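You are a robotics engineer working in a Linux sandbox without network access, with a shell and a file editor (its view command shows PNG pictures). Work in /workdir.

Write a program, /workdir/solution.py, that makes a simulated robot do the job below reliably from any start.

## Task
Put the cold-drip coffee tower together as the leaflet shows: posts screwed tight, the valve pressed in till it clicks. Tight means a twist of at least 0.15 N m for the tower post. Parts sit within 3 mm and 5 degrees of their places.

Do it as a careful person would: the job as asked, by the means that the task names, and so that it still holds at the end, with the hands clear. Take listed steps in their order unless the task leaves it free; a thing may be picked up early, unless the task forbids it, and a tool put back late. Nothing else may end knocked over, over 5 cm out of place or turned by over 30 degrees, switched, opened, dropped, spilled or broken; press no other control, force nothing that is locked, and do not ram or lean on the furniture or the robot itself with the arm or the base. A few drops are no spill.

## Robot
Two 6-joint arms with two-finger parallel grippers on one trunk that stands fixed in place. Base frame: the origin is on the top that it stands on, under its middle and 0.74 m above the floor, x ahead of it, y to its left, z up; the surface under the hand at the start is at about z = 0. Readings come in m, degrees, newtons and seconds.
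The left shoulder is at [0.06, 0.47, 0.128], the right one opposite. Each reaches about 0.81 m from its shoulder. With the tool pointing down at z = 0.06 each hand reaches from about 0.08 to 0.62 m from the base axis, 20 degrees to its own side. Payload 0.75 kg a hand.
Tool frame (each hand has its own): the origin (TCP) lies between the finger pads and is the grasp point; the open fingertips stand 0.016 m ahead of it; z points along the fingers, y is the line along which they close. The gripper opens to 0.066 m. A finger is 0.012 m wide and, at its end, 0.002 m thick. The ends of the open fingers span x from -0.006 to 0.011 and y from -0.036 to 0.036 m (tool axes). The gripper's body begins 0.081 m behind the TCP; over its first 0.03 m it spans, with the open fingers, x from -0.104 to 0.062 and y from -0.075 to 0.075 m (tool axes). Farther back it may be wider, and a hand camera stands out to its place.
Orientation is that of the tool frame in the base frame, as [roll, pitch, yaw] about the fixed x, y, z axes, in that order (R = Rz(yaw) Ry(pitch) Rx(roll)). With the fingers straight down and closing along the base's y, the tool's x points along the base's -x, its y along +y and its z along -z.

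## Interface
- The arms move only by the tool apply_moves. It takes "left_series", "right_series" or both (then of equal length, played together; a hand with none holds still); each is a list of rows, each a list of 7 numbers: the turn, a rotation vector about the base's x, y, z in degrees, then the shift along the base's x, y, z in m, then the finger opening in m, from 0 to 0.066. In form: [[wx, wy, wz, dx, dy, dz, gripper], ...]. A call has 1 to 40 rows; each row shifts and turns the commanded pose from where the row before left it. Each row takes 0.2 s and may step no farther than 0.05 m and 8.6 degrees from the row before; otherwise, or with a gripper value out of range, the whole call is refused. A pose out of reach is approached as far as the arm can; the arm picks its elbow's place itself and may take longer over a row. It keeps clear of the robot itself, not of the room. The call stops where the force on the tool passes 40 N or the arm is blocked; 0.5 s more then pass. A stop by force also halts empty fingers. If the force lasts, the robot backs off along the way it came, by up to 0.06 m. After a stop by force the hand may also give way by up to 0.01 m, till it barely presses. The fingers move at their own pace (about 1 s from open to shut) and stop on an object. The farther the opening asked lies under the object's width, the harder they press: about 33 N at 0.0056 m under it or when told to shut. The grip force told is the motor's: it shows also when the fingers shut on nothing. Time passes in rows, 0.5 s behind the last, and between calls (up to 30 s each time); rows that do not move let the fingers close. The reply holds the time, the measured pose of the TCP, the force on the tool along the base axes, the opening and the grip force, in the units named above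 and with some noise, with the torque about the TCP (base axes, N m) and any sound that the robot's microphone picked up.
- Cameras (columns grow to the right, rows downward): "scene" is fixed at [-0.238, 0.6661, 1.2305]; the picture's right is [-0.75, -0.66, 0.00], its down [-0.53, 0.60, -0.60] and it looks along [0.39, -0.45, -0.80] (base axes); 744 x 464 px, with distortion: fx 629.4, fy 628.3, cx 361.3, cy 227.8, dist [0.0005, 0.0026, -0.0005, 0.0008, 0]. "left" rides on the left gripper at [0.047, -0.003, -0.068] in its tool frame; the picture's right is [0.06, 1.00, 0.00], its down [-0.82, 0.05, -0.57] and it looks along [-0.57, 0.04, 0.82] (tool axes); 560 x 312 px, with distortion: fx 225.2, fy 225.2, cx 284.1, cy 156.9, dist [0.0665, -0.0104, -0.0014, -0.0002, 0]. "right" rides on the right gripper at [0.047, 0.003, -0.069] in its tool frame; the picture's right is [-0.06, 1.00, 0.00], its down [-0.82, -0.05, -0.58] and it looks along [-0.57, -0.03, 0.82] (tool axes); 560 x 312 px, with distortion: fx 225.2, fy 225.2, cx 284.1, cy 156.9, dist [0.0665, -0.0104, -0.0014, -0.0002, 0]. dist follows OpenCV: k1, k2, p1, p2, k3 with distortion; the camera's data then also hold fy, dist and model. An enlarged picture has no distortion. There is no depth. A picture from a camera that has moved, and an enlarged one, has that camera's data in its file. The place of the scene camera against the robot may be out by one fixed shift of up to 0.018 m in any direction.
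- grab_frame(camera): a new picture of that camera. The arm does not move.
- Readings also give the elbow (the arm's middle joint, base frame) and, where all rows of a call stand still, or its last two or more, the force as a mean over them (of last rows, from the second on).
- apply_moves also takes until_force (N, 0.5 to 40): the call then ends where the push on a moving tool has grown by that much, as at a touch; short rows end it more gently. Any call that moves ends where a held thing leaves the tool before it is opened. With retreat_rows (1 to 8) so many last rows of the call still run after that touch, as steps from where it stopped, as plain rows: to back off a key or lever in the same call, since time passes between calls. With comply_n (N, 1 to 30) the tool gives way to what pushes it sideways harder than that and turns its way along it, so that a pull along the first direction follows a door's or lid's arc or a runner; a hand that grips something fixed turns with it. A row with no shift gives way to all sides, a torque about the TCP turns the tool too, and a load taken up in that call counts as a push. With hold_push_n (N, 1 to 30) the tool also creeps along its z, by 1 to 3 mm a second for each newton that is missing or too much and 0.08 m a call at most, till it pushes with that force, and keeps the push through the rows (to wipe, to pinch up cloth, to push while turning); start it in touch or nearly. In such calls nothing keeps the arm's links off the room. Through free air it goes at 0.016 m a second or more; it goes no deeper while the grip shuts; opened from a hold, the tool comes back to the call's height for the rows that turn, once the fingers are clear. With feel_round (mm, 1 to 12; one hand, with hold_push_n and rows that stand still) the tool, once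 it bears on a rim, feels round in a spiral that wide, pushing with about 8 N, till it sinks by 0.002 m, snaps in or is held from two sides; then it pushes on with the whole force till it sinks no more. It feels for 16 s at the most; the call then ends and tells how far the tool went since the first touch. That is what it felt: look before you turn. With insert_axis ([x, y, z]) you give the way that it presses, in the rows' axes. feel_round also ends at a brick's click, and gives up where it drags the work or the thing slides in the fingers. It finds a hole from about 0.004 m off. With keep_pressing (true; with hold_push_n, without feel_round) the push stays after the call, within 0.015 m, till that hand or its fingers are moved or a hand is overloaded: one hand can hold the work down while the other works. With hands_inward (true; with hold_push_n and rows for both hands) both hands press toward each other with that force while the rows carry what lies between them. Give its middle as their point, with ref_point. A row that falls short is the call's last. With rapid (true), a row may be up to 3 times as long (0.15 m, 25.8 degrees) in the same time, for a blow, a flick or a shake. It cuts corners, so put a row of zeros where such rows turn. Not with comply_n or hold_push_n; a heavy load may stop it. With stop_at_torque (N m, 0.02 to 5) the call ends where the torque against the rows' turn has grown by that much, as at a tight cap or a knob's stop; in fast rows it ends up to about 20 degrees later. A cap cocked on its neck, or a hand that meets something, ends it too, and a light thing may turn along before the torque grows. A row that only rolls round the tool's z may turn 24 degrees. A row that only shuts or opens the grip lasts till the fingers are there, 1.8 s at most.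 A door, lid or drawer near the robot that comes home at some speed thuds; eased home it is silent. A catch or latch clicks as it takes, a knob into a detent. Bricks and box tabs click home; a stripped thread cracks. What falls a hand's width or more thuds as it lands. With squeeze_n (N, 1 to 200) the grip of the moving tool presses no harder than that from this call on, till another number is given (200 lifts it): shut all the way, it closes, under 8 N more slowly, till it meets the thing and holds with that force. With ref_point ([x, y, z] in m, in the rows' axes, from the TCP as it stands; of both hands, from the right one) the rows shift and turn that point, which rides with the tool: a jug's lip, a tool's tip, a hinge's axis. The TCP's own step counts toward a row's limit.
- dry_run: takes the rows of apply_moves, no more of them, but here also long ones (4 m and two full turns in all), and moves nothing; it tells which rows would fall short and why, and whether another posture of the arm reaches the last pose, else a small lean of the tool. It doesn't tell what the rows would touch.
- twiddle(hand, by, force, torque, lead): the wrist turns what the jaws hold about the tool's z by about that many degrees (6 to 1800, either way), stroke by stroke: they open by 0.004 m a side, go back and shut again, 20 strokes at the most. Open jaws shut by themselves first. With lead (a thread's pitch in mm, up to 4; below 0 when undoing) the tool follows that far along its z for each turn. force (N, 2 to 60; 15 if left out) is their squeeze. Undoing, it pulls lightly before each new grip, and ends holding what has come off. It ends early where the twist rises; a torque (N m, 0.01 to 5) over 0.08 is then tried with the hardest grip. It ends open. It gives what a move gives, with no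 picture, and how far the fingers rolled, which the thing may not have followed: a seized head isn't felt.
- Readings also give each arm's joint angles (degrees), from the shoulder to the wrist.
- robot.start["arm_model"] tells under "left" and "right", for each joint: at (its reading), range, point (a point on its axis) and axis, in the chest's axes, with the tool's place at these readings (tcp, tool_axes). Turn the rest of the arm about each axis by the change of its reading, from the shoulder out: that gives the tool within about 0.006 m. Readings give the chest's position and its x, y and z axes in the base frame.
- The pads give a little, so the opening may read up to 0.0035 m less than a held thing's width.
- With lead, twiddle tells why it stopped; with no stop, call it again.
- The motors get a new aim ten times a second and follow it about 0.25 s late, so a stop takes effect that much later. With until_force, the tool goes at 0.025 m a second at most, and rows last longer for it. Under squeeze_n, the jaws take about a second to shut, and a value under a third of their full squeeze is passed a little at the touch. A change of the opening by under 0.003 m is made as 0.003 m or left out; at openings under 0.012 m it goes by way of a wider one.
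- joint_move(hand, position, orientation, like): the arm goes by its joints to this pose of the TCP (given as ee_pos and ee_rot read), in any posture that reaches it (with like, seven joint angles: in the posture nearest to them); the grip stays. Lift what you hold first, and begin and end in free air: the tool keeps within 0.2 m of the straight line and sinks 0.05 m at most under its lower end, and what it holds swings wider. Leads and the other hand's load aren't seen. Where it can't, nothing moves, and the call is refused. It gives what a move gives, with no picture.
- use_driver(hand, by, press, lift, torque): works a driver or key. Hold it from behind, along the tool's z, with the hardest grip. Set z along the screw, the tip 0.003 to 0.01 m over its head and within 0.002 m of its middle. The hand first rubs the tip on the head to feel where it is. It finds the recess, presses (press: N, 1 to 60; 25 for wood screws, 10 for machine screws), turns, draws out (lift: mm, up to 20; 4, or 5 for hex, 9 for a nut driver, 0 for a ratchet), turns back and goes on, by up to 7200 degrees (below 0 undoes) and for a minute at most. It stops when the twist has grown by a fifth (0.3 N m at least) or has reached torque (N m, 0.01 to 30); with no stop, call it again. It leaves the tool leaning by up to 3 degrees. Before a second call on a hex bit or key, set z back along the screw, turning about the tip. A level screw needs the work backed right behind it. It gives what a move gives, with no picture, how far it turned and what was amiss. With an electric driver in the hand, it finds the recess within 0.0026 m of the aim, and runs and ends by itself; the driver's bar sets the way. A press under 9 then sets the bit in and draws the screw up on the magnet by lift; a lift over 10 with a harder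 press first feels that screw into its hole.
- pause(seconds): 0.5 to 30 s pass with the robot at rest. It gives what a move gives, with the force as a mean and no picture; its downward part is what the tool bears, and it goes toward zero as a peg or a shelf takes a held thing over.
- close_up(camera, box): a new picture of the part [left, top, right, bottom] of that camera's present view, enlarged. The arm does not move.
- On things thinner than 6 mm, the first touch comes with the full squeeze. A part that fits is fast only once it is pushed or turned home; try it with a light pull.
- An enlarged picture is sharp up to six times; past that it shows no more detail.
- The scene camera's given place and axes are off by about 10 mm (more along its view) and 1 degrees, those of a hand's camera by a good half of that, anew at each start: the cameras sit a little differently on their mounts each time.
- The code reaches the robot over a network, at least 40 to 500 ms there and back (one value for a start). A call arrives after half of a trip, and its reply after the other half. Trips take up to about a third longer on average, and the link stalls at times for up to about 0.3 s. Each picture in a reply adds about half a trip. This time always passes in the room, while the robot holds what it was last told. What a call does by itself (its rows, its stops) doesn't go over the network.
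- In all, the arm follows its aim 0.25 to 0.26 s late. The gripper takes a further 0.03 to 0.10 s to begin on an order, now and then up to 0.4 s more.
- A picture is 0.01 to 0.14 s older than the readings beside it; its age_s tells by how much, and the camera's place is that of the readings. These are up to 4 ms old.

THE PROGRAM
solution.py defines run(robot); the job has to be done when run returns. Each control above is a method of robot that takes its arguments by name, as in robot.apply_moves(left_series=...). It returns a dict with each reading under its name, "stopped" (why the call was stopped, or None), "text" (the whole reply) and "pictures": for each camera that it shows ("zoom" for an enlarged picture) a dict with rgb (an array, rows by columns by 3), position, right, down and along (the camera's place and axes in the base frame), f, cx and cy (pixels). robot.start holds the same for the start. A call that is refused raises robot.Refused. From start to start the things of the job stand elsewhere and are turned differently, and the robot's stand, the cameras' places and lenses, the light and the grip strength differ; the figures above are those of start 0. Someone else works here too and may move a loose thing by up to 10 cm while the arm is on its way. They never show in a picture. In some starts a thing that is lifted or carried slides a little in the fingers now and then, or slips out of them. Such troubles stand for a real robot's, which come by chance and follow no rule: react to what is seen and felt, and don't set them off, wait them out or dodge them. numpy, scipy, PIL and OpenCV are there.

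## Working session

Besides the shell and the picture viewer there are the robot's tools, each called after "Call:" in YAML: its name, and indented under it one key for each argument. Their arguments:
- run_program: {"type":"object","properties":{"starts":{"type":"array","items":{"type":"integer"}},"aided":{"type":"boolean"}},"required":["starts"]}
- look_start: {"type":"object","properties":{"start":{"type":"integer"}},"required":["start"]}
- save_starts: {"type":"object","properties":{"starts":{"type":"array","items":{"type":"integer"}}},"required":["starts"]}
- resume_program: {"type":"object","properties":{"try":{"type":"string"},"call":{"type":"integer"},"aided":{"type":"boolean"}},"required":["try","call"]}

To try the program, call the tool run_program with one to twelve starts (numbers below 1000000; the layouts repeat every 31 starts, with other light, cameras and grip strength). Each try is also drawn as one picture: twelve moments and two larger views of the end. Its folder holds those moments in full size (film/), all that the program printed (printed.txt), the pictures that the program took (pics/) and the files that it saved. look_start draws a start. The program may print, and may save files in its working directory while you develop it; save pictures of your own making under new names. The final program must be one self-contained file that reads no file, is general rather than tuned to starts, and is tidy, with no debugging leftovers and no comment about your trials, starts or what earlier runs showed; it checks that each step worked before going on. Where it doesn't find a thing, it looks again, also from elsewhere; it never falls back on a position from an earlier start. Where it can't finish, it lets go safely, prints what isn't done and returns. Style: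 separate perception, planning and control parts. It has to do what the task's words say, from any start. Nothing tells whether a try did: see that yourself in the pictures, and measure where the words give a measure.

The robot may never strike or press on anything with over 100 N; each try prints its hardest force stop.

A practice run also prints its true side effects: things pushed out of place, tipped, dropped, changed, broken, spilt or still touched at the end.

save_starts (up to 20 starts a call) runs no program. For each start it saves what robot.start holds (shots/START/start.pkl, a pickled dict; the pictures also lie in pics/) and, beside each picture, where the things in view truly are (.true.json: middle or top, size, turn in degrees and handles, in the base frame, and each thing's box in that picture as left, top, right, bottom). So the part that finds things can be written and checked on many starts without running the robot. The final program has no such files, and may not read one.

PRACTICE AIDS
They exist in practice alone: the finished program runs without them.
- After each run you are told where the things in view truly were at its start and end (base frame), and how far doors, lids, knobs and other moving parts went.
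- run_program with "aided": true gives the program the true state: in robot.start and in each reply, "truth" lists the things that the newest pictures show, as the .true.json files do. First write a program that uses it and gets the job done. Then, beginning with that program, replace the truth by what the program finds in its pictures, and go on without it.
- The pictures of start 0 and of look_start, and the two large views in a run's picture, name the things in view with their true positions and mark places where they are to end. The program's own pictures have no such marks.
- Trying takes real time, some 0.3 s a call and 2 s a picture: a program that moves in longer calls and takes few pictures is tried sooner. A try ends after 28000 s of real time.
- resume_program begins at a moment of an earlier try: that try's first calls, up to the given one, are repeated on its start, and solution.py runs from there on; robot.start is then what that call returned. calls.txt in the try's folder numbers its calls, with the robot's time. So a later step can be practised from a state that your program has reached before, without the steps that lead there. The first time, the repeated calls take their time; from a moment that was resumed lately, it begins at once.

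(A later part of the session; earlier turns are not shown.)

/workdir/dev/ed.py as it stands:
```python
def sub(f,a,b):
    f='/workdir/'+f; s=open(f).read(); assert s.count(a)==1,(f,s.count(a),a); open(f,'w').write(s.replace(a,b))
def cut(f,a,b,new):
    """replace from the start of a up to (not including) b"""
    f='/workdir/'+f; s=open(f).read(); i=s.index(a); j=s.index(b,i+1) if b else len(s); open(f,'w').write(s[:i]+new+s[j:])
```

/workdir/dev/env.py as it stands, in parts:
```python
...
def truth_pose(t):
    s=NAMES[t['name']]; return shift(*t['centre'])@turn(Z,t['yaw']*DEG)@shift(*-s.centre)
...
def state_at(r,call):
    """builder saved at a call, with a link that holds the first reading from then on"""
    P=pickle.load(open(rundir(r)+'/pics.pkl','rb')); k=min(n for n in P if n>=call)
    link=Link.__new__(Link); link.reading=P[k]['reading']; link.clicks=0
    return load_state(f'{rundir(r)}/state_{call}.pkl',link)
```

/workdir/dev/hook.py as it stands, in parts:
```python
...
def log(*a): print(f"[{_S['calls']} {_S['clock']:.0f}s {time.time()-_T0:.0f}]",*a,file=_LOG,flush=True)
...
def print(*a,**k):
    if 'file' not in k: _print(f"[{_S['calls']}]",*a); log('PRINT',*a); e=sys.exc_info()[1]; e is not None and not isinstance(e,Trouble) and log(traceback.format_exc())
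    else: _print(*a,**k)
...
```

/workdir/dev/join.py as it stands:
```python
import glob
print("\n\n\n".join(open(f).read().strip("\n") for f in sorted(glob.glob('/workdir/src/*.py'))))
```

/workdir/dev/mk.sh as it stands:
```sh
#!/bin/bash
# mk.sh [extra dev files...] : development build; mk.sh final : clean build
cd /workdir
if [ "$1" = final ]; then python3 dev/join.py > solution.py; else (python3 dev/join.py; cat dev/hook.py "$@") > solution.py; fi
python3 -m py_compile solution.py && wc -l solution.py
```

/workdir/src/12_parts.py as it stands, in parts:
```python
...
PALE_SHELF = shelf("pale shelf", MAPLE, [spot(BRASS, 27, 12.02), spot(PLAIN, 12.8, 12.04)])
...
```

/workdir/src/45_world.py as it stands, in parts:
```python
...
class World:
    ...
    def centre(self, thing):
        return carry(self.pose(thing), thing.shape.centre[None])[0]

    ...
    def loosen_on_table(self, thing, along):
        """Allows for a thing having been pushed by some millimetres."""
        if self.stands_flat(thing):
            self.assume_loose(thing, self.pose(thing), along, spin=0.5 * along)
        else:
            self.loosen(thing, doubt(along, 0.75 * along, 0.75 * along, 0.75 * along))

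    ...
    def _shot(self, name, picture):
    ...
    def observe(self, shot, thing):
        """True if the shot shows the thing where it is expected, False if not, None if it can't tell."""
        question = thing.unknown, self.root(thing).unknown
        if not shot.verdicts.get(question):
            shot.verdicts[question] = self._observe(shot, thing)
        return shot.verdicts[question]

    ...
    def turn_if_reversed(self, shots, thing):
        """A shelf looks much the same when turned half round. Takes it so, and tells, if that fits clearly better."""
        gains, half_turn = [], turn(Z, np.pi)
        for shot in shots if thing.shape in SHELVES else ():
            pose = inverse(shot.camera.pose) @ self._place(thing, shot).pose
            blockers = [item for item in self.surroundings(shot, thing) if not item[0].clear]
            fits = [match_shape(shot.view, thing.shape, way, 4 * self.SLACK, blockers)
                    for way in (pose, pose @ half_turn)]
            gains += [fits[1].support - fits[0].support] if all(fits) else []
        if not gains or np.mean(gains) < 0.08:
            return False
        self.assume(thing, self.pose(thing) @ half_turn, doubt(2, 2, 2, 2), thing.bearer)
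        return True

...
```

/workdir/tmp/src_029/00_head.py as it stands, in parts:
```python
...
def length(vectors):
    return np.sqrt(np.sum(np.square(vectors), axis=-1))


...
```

View /workdir/tmp/a.png

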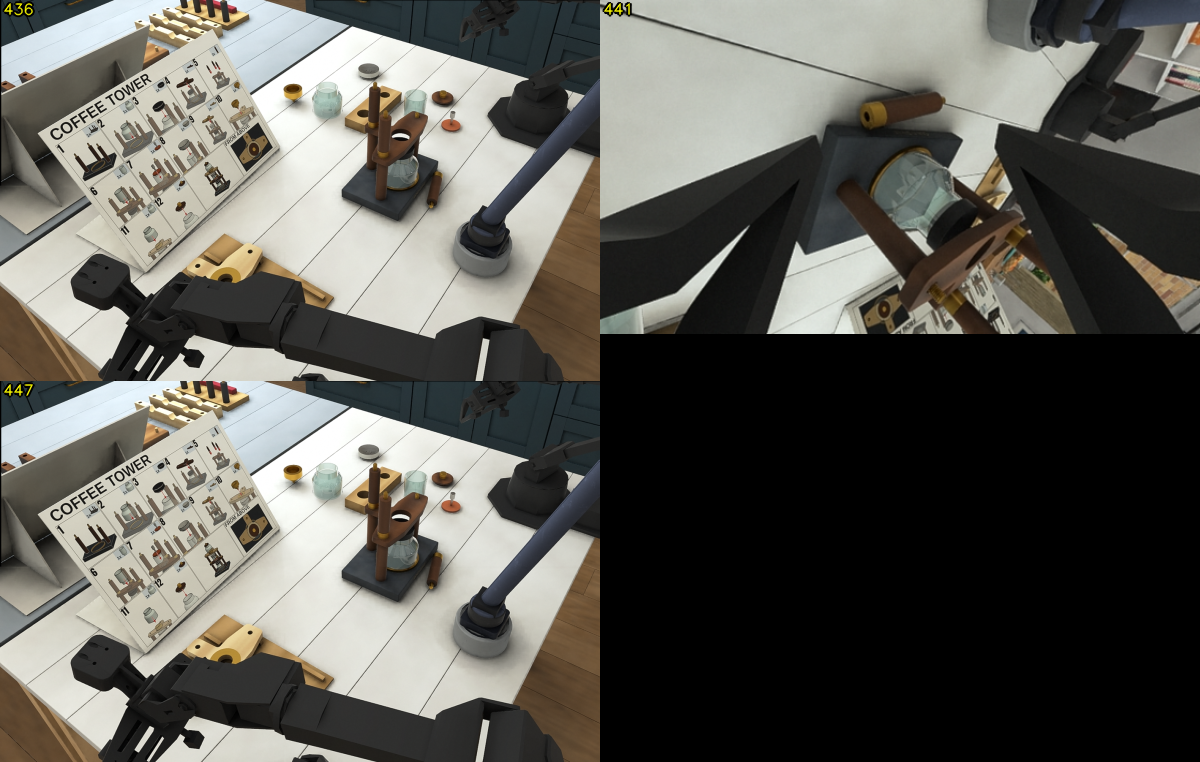

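```bash
cd /workdir && grep -E "screw|STATE|PRINT|CHECK|swing -[1-9][0-9][0-9]|REPLY" runs/032_start65/log.txt | awk -F'[][ ]' '$2>=150 && $2<=345' | cut -c1-140 | head -40;  python3 - <<'EOF'
import pickle,numpy as np
np.set_printoptions(precision=1,suppress=True,linewidth=200)
R=pickle.load(open('/workdir/runs/032_start65/rec.pkl','rb'))
for r in R:
    if 312<=r['call']<=331: print(r['call'],np.degrees(r['q']),np.degrees(r['aim']-r['q']),np.degrees(r['corr'][:,0]),r['force'])
EOF
```

```text
[150 250s 275]   CHECK funnel True [ 0.4  1.  -0.3] [-0.1 -0.1  0. ]
[150 250s 275] STATE step 2 dark shelf
[190 306s 329]   CHECK dark shelf True [-0.1 -0.4  0.1] [-0.  -0.3  0.5]
[190 306s 329] STATE step 4 post
[225 357s 380]   CHECK post True [ 0.4  1.  -0.3] [0.4 0.3 0. ]
[225 357s 380] STATE screw
[225 357s 380]   screw left entry 20 pinch 50 lean 25 back 70 sweep 140
[242 381s 401]       swing -110 twist -0.015 base [(0.433, -0.027, 101.0)] F [-7.9, 5.3, -0.3] off [-0.4 -0.3 47.9]
[250 397s 418]       swing -110 twist 0.016 base [(0.434, -0.026, 101.0)] F [-9.3, 8.3, 0.1] off [ 0.3  0.9 50.2]
[261 416s 437]       swing -110 twist -0.074 base [(0.434, -0.026, 101.0)] F [-11.6, 9.8, 0.1] off [ 1.  -0.5 49.9]
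[270 432s 455]       swing -110 twist -0.018 base [(0.436, -0.025, 99.0)] F [-8.3, 8.4, 0.4] off [ 2.9  0.8 50.7]
[280 450s 472]       swing -110 twist 0.020 base [(0.437, -0.025, 99.0)] F [-7.2, 6.6, 0.4] off [ 0.2  0.5 49.4]
[290 468s 490]       swing -110 twist 0.002 base [(0.438, -0.024, 98.0)] F [-8.7, 6.6, -0.2] off [ 3.2  2.5 53.9]
[301 487s 511]       swing -110 twist -0.062 base [(0.439, -0.023, 98.0)] F [-10.8, 10.0, 0.0] off [ 0.6  0.5 47.6]
[310 503s 530]       swing -110 twist -0.026 base [(0.439, -0.023, 97.0)] F [-10.3, 9.0, -1.1] off [ 1.7  2.  49.4]
[320 521s 549]       swing -110 twist 0.099 base [(0.44, -0.022, 97.0)] F [-8.9, 7.9, 1.1] off [ 1.5  0.8 53.3]
[329 538s 568]       swing -110 twist 0.003 base [(0.442, -0.022, 95.0)] F [-8.5, 9.1, -0.4] off [ 4.2  1.6 50.5]
[330 539s 570] PRINT post: the left arm can't go straight on
[330 539s 570] STATE recover
[338 548s 579] STATE screw
[338 548s 579]   screw left entry 20 pinch 50 lean 25 back 65 sweep 130
312 [-38.3  46.9  26.2 -25.6 101.8  75.8] [-0.1 -1.1 -1.6 -0.1  0.4 -0.1] [-0.   0.5 -1.2  0.2  0.8  0.3] [-5.1, 3.3, -2.8]
313 [-55.8  44.6  30.9  23.3  98.1 -72.3] [-0.3 -0.2 -1.3  0.1  0.7 -0.1] [-0.   0.5 -1.2  0.2  0.8  0.3] [-4.5, 7.3, -2.6]
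316 [-55.8  44.5  31.4  23.1  98.  -72.3] [ 0.1 -2.8 -0.9  0.1  0.2  0. ] [-0.   0.5 -1.2  0.2  0.8  0.3] [4.5, -5.8, -0.4]
317 [-55.7  44.2  31.6  23.1  97.8 -72.5] [ 0.1 -2.6 -0.9  0.1  0.3  0.1] [ 0.   0.3 -1.1  0.2  0.7  0.2] [7.5, -13.6, 4.3]
318 [-55.8  44.   31.9  23.2  97.5 -72.7] [-0.2 -1.4 -1.3  0.1  0.6  0.3] [-0.   0.3 -1.1  0.2  0.7  0.2] [-1.7, 3.2, -2.1]
319 [-55.7  44.2  30.9  23.2  98.1 -72.2] [-0.1 -1.4 -0.5  0.2  0.  -0.2] [-0.1  0.4 -1.3  0.2  0.8  0.3] [-3.3, 3.9, 1.0]
320 [-40.5  31.7  53.  -19.8  78.9  49.4] [ 0.1 -0.1 -1.4 -0.5  0.2  0.1] [-0.1  0.4 -1.3  0.2  0.8  0.3] [-8.9, 7.9, 1.1]
321 [-38.4  50.3  18.9 -25.9 105.3  73.1] [ 0.2 -1.7  1.8 -0.3 -1.3  0.7] [-0.1  0.4 -1.3  0.2  0.8  0.3] [-7.4, 6.3, 0.2]
322 [-38.4  50.3  20.1 -25.7 104.9  74. ] [-0.1 -1.2 -2.7 -0.   1.1 -0.6] [-0.1  0.4 -1.3  0.2  0.8  0.3] [7.1, -5.7, 1.3]
323 [-55.8  44.2  31.4  23.2  97.8 -72.6] [-0.2  0.1 -1.9  0.2  0.9  0.3] [-0.1  0.4 -1.3  0.2  0.8  0.3] [-6.9, 10.4, -3.6]
326 [-55.5  44.5  31.5  23.2  97.7 -72.2] [ 0.   0.1 -2.3  0.   1.   0.2] [-0.1  0.4 -1.3  0.2  0.8  0.3] [1.1, -1.3, 2.1]
327 [-55.6  44.4  31.1  23.1  97.8 -72.2] [-0.3 -1.3 -2.1  0.1  1.   0.1] [-0.1  0.4 -1.4  0.1  0.8  0.2] [-2.3, 4.6, -3.5]
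328 [-55.6  44.2  31.5  23.2  97.6 -72.3] [-0.1 -1.  -2.   0.1  0.9  0.3] [-0.1  0.4 -1.4  0.2  0.9  0.2] [5.7, -7.9, 7.5]
329 [-40.1  32.1  53.  -19.8  78.4  49.7] [-0.2 -0.4 -1.1 -0.5  0.2  0.1] [-0.1  0.4 -1.4  0.2  0.9  0.2] [-8.5, 9.1, -0.4]
330 [-38.8  39.   40.6 -23.1  89.8  63.5] [ 0.1 -0.6 -0.5 -0.3 -0.5  0.1] [-0.1  0.4 -1.4  0.2  0.9  0.2] [-4.2, 4.7, 0.9]
331 [-38.8  39.   40.6 -23.   89.8  63.6] [-0.1 -1.2 -1.6  0.   0.7  0.2] [-0.1  0.4 -1.4  0.2  0.9  0.2] [-8.7, 7.2, -7.2]
```

```bash
cd /workdir && python3 - <<'EOF'
import glob,re,pickle,numpy as np
n=0
for f in sorted(glob.glob('runs/02[4-9]*/log.txt')+glob.glob('runs/03*/log.txt')):
    L=open(f).read().split('\n'); n+=1
    for i,l in enumerate(L):
        if 'PRINT' in l and ('left the tool' in l or 'slipped out' in l):
            name=l.split('PRINT ')[1].split(':')[0]; call=int(l[1:].split()[0])
            prev=[x for x in L[max(0,i-60):i] if 'taken' in x or 'lowered' in x]
            dt=call-int(prev[-1][1:].split()[0]) if prev else -1
            rec=[x for x in L[i:i+150] if 'RECONSIDERED' in x or 'errand' in x][:2]
            print(f.split('/')[1],name,'calls since take',dt,'|',' ; '.join(x.split('] ',1)[1].strip()[-34:] for x in rec))
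print(n)
EOF
```

```text
024_start6 carafe calls since take 1 | errand 0.9 left 0 direct ; errand 1.2 left 0 direct
024_start8 lid calls since take 3 | 
025_start15 carafe calls since take 3 | afe err[-3.6 -0.9  0. ] tilt 0.0/0 ; errand 0.9 right -10 direct
025_start15 dark shelf calls since take 3 | 
026_start3 carafe calls since take 1 | carafe err[3.8 1.7 0. ] tilt 0.0/0 ; errand 2.5 right -20 direct
026_start3 dark shelf calls since take 3 | errand 3.5 left -50 direct ; errand 0.6 right 20 direct
026_start3 post calls since take -1 | errand 2.1 left 40 direct ; errand 2.1 left 40 direct
026_start3 lid calls since take 1 | ED lid err[3.5 1.7 0.3] tilt 0.0/0 ; errand 4.6 right 50 direct
027_start31 sprinkler dish calls since take 2 | r dish err[5.8 1.2 0. ] tilt 0.0/0 ; errand 1.2 right 0 direct
027_start32 cup calls since take 2 | cup err[ 0.2 -1.4  0. ] tilt 0.0/0 ; errand 0.4 right 0 direct
027_start35 dark shelf calls since take 2 | errand 0.4 left 0 direct ; errand 0.5 left 20 direct
027_start37 carafe calls since take 2 | afe err[ 2.3 -0.7  0. ] tilt 0.0/0 ; errand 0.5 left 0 direct
027_start40 valve calls since take 2 | lve err[ 0.1 -0.2  0. ] tilt 0.0/0 ; errand 1.2 right -10 direct
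028_start41 carafe calls since take 2 |  err[  7.8  -7.7 -12.7] tilt 0.3/0 ; errand 0.5 left 0 direct
028_start49 post calls since take 4 | ost err[-4.2  1.8  0. ] tilt 0.0/0 ; errand 0.3 right 0 direct
031_start79 sprinkler dish calls since take 2 | r dish err[2.6 2.4 0. ] tilt 0.0/0 ; errand 5.2 right 50 direct
032_start93 post calls since take 2 | D post err[4.1 5.5 0. ] tilt 0.0/0 ; errand 1.0 right 0 direct
032_start95 pale shelf calls since take 2 | errand 0.6 left -10 direct ; errand 1.3 left -20 direct
032_start95 lid calls since take 4 | lid err[ 7.8 -0.8 -8.1] tilt 1.0/0 ; errand 3.6 right 50 direct
82
```

```bash
cd /workdir && ls runs/032_start80 | grep -vE "^v[0-9]|^state" ; cat dev/ends.py; cat > dev/t17.py <<'EOF'
exec(open('/workdir/dev/env.py').read())
P=pickle.load(open('runs/032_start80/pics.pkl','rb'))
for st,k in ((629,633),(665,683)):
    b=state_at('032_start80',st); w=b.world; t=[t for t in w.things if t.shape is PALE_SHELF][0]
    w.link.reading=P[k]['reading']; s=w._shot(P[k]['name'],{**P[k]['pic'],'rgb':cv2.imdecode(P[k]['pic']['rgb'],1)})
    if not t.seated: w.loosen_on_table(t,4)
    print(w.observe(s,t),w.centre(t),w.turn_if_reversed([s],t),w.centre(t),w.observe(s,t),w.turn_if_reversed([s],t),[u['centre'] for u in P[k]['truth'] if 'pale' in u['name']])
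EOF
python3 dev/t17.py
```

```text
calls.txt
film
film.png
log.txt
pics
pics.pkl
printed.txt
rec.pkl
solution.py
exec(open('/workdir/dev/env.py').read())
CH=[('coffee carafe',None),('carafe funnel','coffee carafe'),('grounds cup',None),('filter stone','grounds cup'),('sprinkler dish','grounds cup'),('drip valve',None),('water flask','drip valve'),('flask lid','water flask')]
print(' '*14,*['%-11s'%n.split()[-1] for n,_ in CH]); A=[]
for r in sorted(sum([glob.glob(f'/workdir/runs/{a}_start*') for a in sys.argv[1:]],[])):
    P=pickle.load(open(r+'/pics.pkl','rb')); tr={t['name']:t for n in sorted(P) for t in (P[n]['truth'] or []) if 'centre' in t}
    if not tr: continue
    B=truth_pose(tr['coffee tower base']); row=[]
    for n,p in CH:
        c=np.array(tr[n]['centre']); d=(c-B[:3,3])[:2]; e=(c-tr[p]['centre'])[:2] if p else d
        row.append((length(d)*1000,length(e)*1000,tr[n]['tilt']))
    A.append(row); print('%-14s'%r.split('/')[-1],*['%3.1f %3.1f %-2d '%x for x in row])
print('%-14s'%'mean',*['%3.1f %3.1f %-2d '%tuple(x) for x in np.mean(A,0)])
True [0.37 0.34 0.02] True [0.42 0.34 0.02] True False [[0.419, 0.341, 0.018]]
True [ 0.31 -0.04  0.23] True [ 0.36 -0.03  0.23] True False [[0.362, -0.03, 0.228]]
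```

```bash
cd /workdir && python3 - <<'EOF'
import pickle,numpy as np
O=pickle.load(open('/workdir/tmp/ht.pkl','rb'))
bad=lambda o:o[0]=='032_start80' and o[3]=='pale shelf'
for o in sorted([o for o in O if not bad(o) and o[7]-o[9]<-0.02],key=lambda o:o[7]-o[9])[:25]: print(o[:5],np.round(o[5:],2))
EOF
cat > dev/judge.py <<'EOF'
exec(open('/workdir/dev/env.py').read())
H={'coffee carafe':.060,'carafe funnel':.099,'grounds cup':.155,'filter stone':.161,'sprinkler dish':.195,'drip valve':.230,'water flask':.279,'flask lid':.326,'dark tower shelf':.130,'pale tower shelf':.228}
for r in sorted(sum([glob.glob(f'/workdir/runs/{a}_start*') for a in sys.argv[1:]],[])):
    P=pickle.load(open(r+'/pics.pkl','rb')); T=[t for n in sorted(P) for t in (P[n]['truth'] or []) if 'centre' in t]; tr={t['name']:t for t in T}
    if not tr: continue
    b=tr['coffee tower base']; b0=[t for t in T if t['name']==b['name']][0]; B=truth_pose(b); bad=[]; worst=(0,'')
    for n,h in H.items():
        t=tr[n]; d=length((truth_pose(t)-B)[:2,3])*1000; dz=(t['centre'][2]-h)*1000
        dy=abs((t['yaw']-b['yaw']+180)%360-180) if 'shelf' in n else 0
        worst=max(worst,(d,n))
        if d>2.8 or abs(dz)>1.5 or dy>3 or t['tilt']>3: bad.append(f"{n} d{d:.1f} dz{dz:.0f} yaw{dy:.0f} tilt{t['tilt']}")
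    print(r.split('/')[-1],'base moved %.0f mm %.0f deg'%(length(np.array(b['centre'])-b0['centre'])*1000,abs((b['yaw']-b0['yaw']+180)%360-180)),'worst %.1f %s'%worst,'BAD '+'; '.join(bad)[:200] if bad else 'ok')
EOF
python3 dev/judge.py 030 032
```

```text
('031_start76', 29, 'right', 'pale shelf', False) [0.02 0.79 0.69 0.27 0.99 0.1 ]
('032_start75', 1267, 'scene', 'pale shelf', False) [0.23 0.91 0.69 0.46 0.81 0.28]
('032_start95', 370, 'scene', 'dark shelf', False) [0.13 1.33 0.68 0.31 0.76 0.13]
('031_start79', 822, 'left', 'dark shelf', False) [0.13 0.19 0.84 0.25 0.91 0.15]
('032_start43', 824, 'left', 'dark shelf', False) [0.13 0.29 0.75 0.3  0.81 0.22]
('032_start43', 1094, 'left', 'pale shelf', False) [0.23 0.14 0.76 0.25 0.82 0.2 ]
('031_start78', 518, 'right', 'dark shelf', False) [0.13 0.21 0.82 0.21 0.88 0.18]
('031_start76', 794, 'scene', 'pale shelf', False) [0.23 0.95 0.66 0.45 0.72 0.28]
('031_start73', 757, 'right', 'pale shelf', False) [0.23 0.2  0.73 0.29 0.78 0.13]
('032_start65', 285, 'scene', 'dark shelf', False) [0.13 1.06 0.79 0.39 0.84 0.23]
('031_start76', 595, 'right', 'dark shelf', False) [0.13 0.2  0.78 0.33 0.82 0.29]
('032_start44', 35, 'right', 'pale shelf', False) [0.01 1.12 0.82 0.44 0.86 0.49]
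('032_start93', 31, 'right', 'dark shelf', False) [0.02 0.8  0.72 0.77 0.76 0.52]
('032_start45', 29, 'right', 'pale shelf', False) [0.02 0.79 0.9  0.43 0.95 0.26]
('031_start77', 29, 'right', 'pale shelf', False) [0.02 0.83 0.6  1.   0.65 1.  ]
('032_start65', 238, 'scene', 'dark shelf', False) [0.13 1.06 0.77 0.38 0.81 0.22]
('032_start65', 247, 'scene', 'dark shelf', False) [0.13 1.06 0.77 0.39 0.81 0.22]
('032_start65', 266, 'scene', 'dark shelf', False) [0.13 1.06 0.76 0.38 0.8  0.21]
('031_start73', 753, 'right', 'pale shelf', False) [0.23 0.15 0.71 0.43 0.74 0.26]
('031_start78', 690, 'right', 'pale shelf', False) [0.23 0.13 0.9  0.26 0.94 0.18]
('032_start65', 255, 'scene', 'dark shelf', False) [0.13 1.06 0.78 0.38 0.82 0.22]
('032_start65', 275, 'scene', 'dark shelf', False) [0.13 1.06 0.78 0.38 0.82 0.21]
('031_start76', 14, 'left', 'pale shelf', False) [0.02 0.52 0.93 0.28 0.96 0.23]
('032_start65', 295, 'scene', 'dark shelf', False) [0.13 1.06 0.75 0.38 0.78 0.21]
('032_start45', 354, 'scene', 'dark shelf', False) [0.13 1.05 0.71 0.45 0.74 0.35]
030_start62 base moved 3 mm 1 deg worst 2.0 grounds cup ok
030_start63 base moved 2 mm 1 deg worst 1.6 sprinkler dish ok
030_start64 base moved 3 mm 1 deg worst 1.7 filter stone ok
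030_start65 base moved 4 mm 0 deg worst 1.5 coffee carafe ok
030_start66 base moved 2 mm 1 deg worst 2.1 flask lid ok
030_start67 base moved 2 mm 0 deg worst 2.0 dark tower shelf ok
030_start68 base moved 2 mm 2 deg worst 1.6 carafe funnel ok
030_start69 base moved 3 mm 0 deg worst 1.3 coffee carafe ok
030_start70 base moved 3 mm 3 deg worst 1.3 flask lid ok
030_start75 base moved 7 mm 8 deg worst 2.7 flask lid ok
032_start43 base moved 8 mm 10 deg worst 1.6 carafe funnel ok
032_start44 base moved 3 mm 7 deg worst 1.7 flask lid ok
032_start45 base moved 0 mm 0 deg worst 456.7 sprinkler dish BAD grounds cup d243.0 dz-118 yaw0 tilt0; filter stone d257.6 dz-139 yaw0 tilt0; sprinkler dish d456.7 dz-185 yaw0 tilt0; drip valve d403.5 dz-210 yaw0 tilt0; water flask d304.4 dz-239 yaw0 tilt0; flask l
032_start65 base moved 17 mm 2 deg worst 1.5 flask lid ok
032_start75 base moved 4 mm 2 deg worst 2.7 flask lid ok
032_start80 base moved 1 mm 0 deg worst 1.4 flask lid BAD pale tower shelf d0.7 dz0 yaw180 tilt0
032_start81 base moved 4 mm 1 deg worst 1.8 filter stone ok
032_start93 base moved 4 mm 0 deg worst 1.4 water flask ok
032_start94 base moved 1 mm 1 deg worst 1.3 filter stone ok
032_start95 base moved 3 mm 2 deg worst 1.5 grounds cup ok
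```

```bash
cd /workdir && cat > /tmp/e.py <<'EOF'
exec(open('dev/ed.py').read())
sub('src/45_world.py','''            gains += [fits[1].support - fits[0].support] if all(fits) else []
''','''            if all(fit and fit.share > 0.5 for fit in fits):
                gains.append(fits[1].support - fits[0].support)
''')
EOF
python3 /tmp/e.py; python3 dev/t17.py; awk 'length>120' src/*.py; dev/mk.sh
```

```text
True [0.37 0.34 0.02] True [0.42 0.34 0.02] True False [[0.419, 0.341, 0.018]]
True [ 0.31 -0.04  0.23] True [ 0.36 -0.03  0.23] True False [[0.362, -0.03, 0.228]]
3097 solution.py
```

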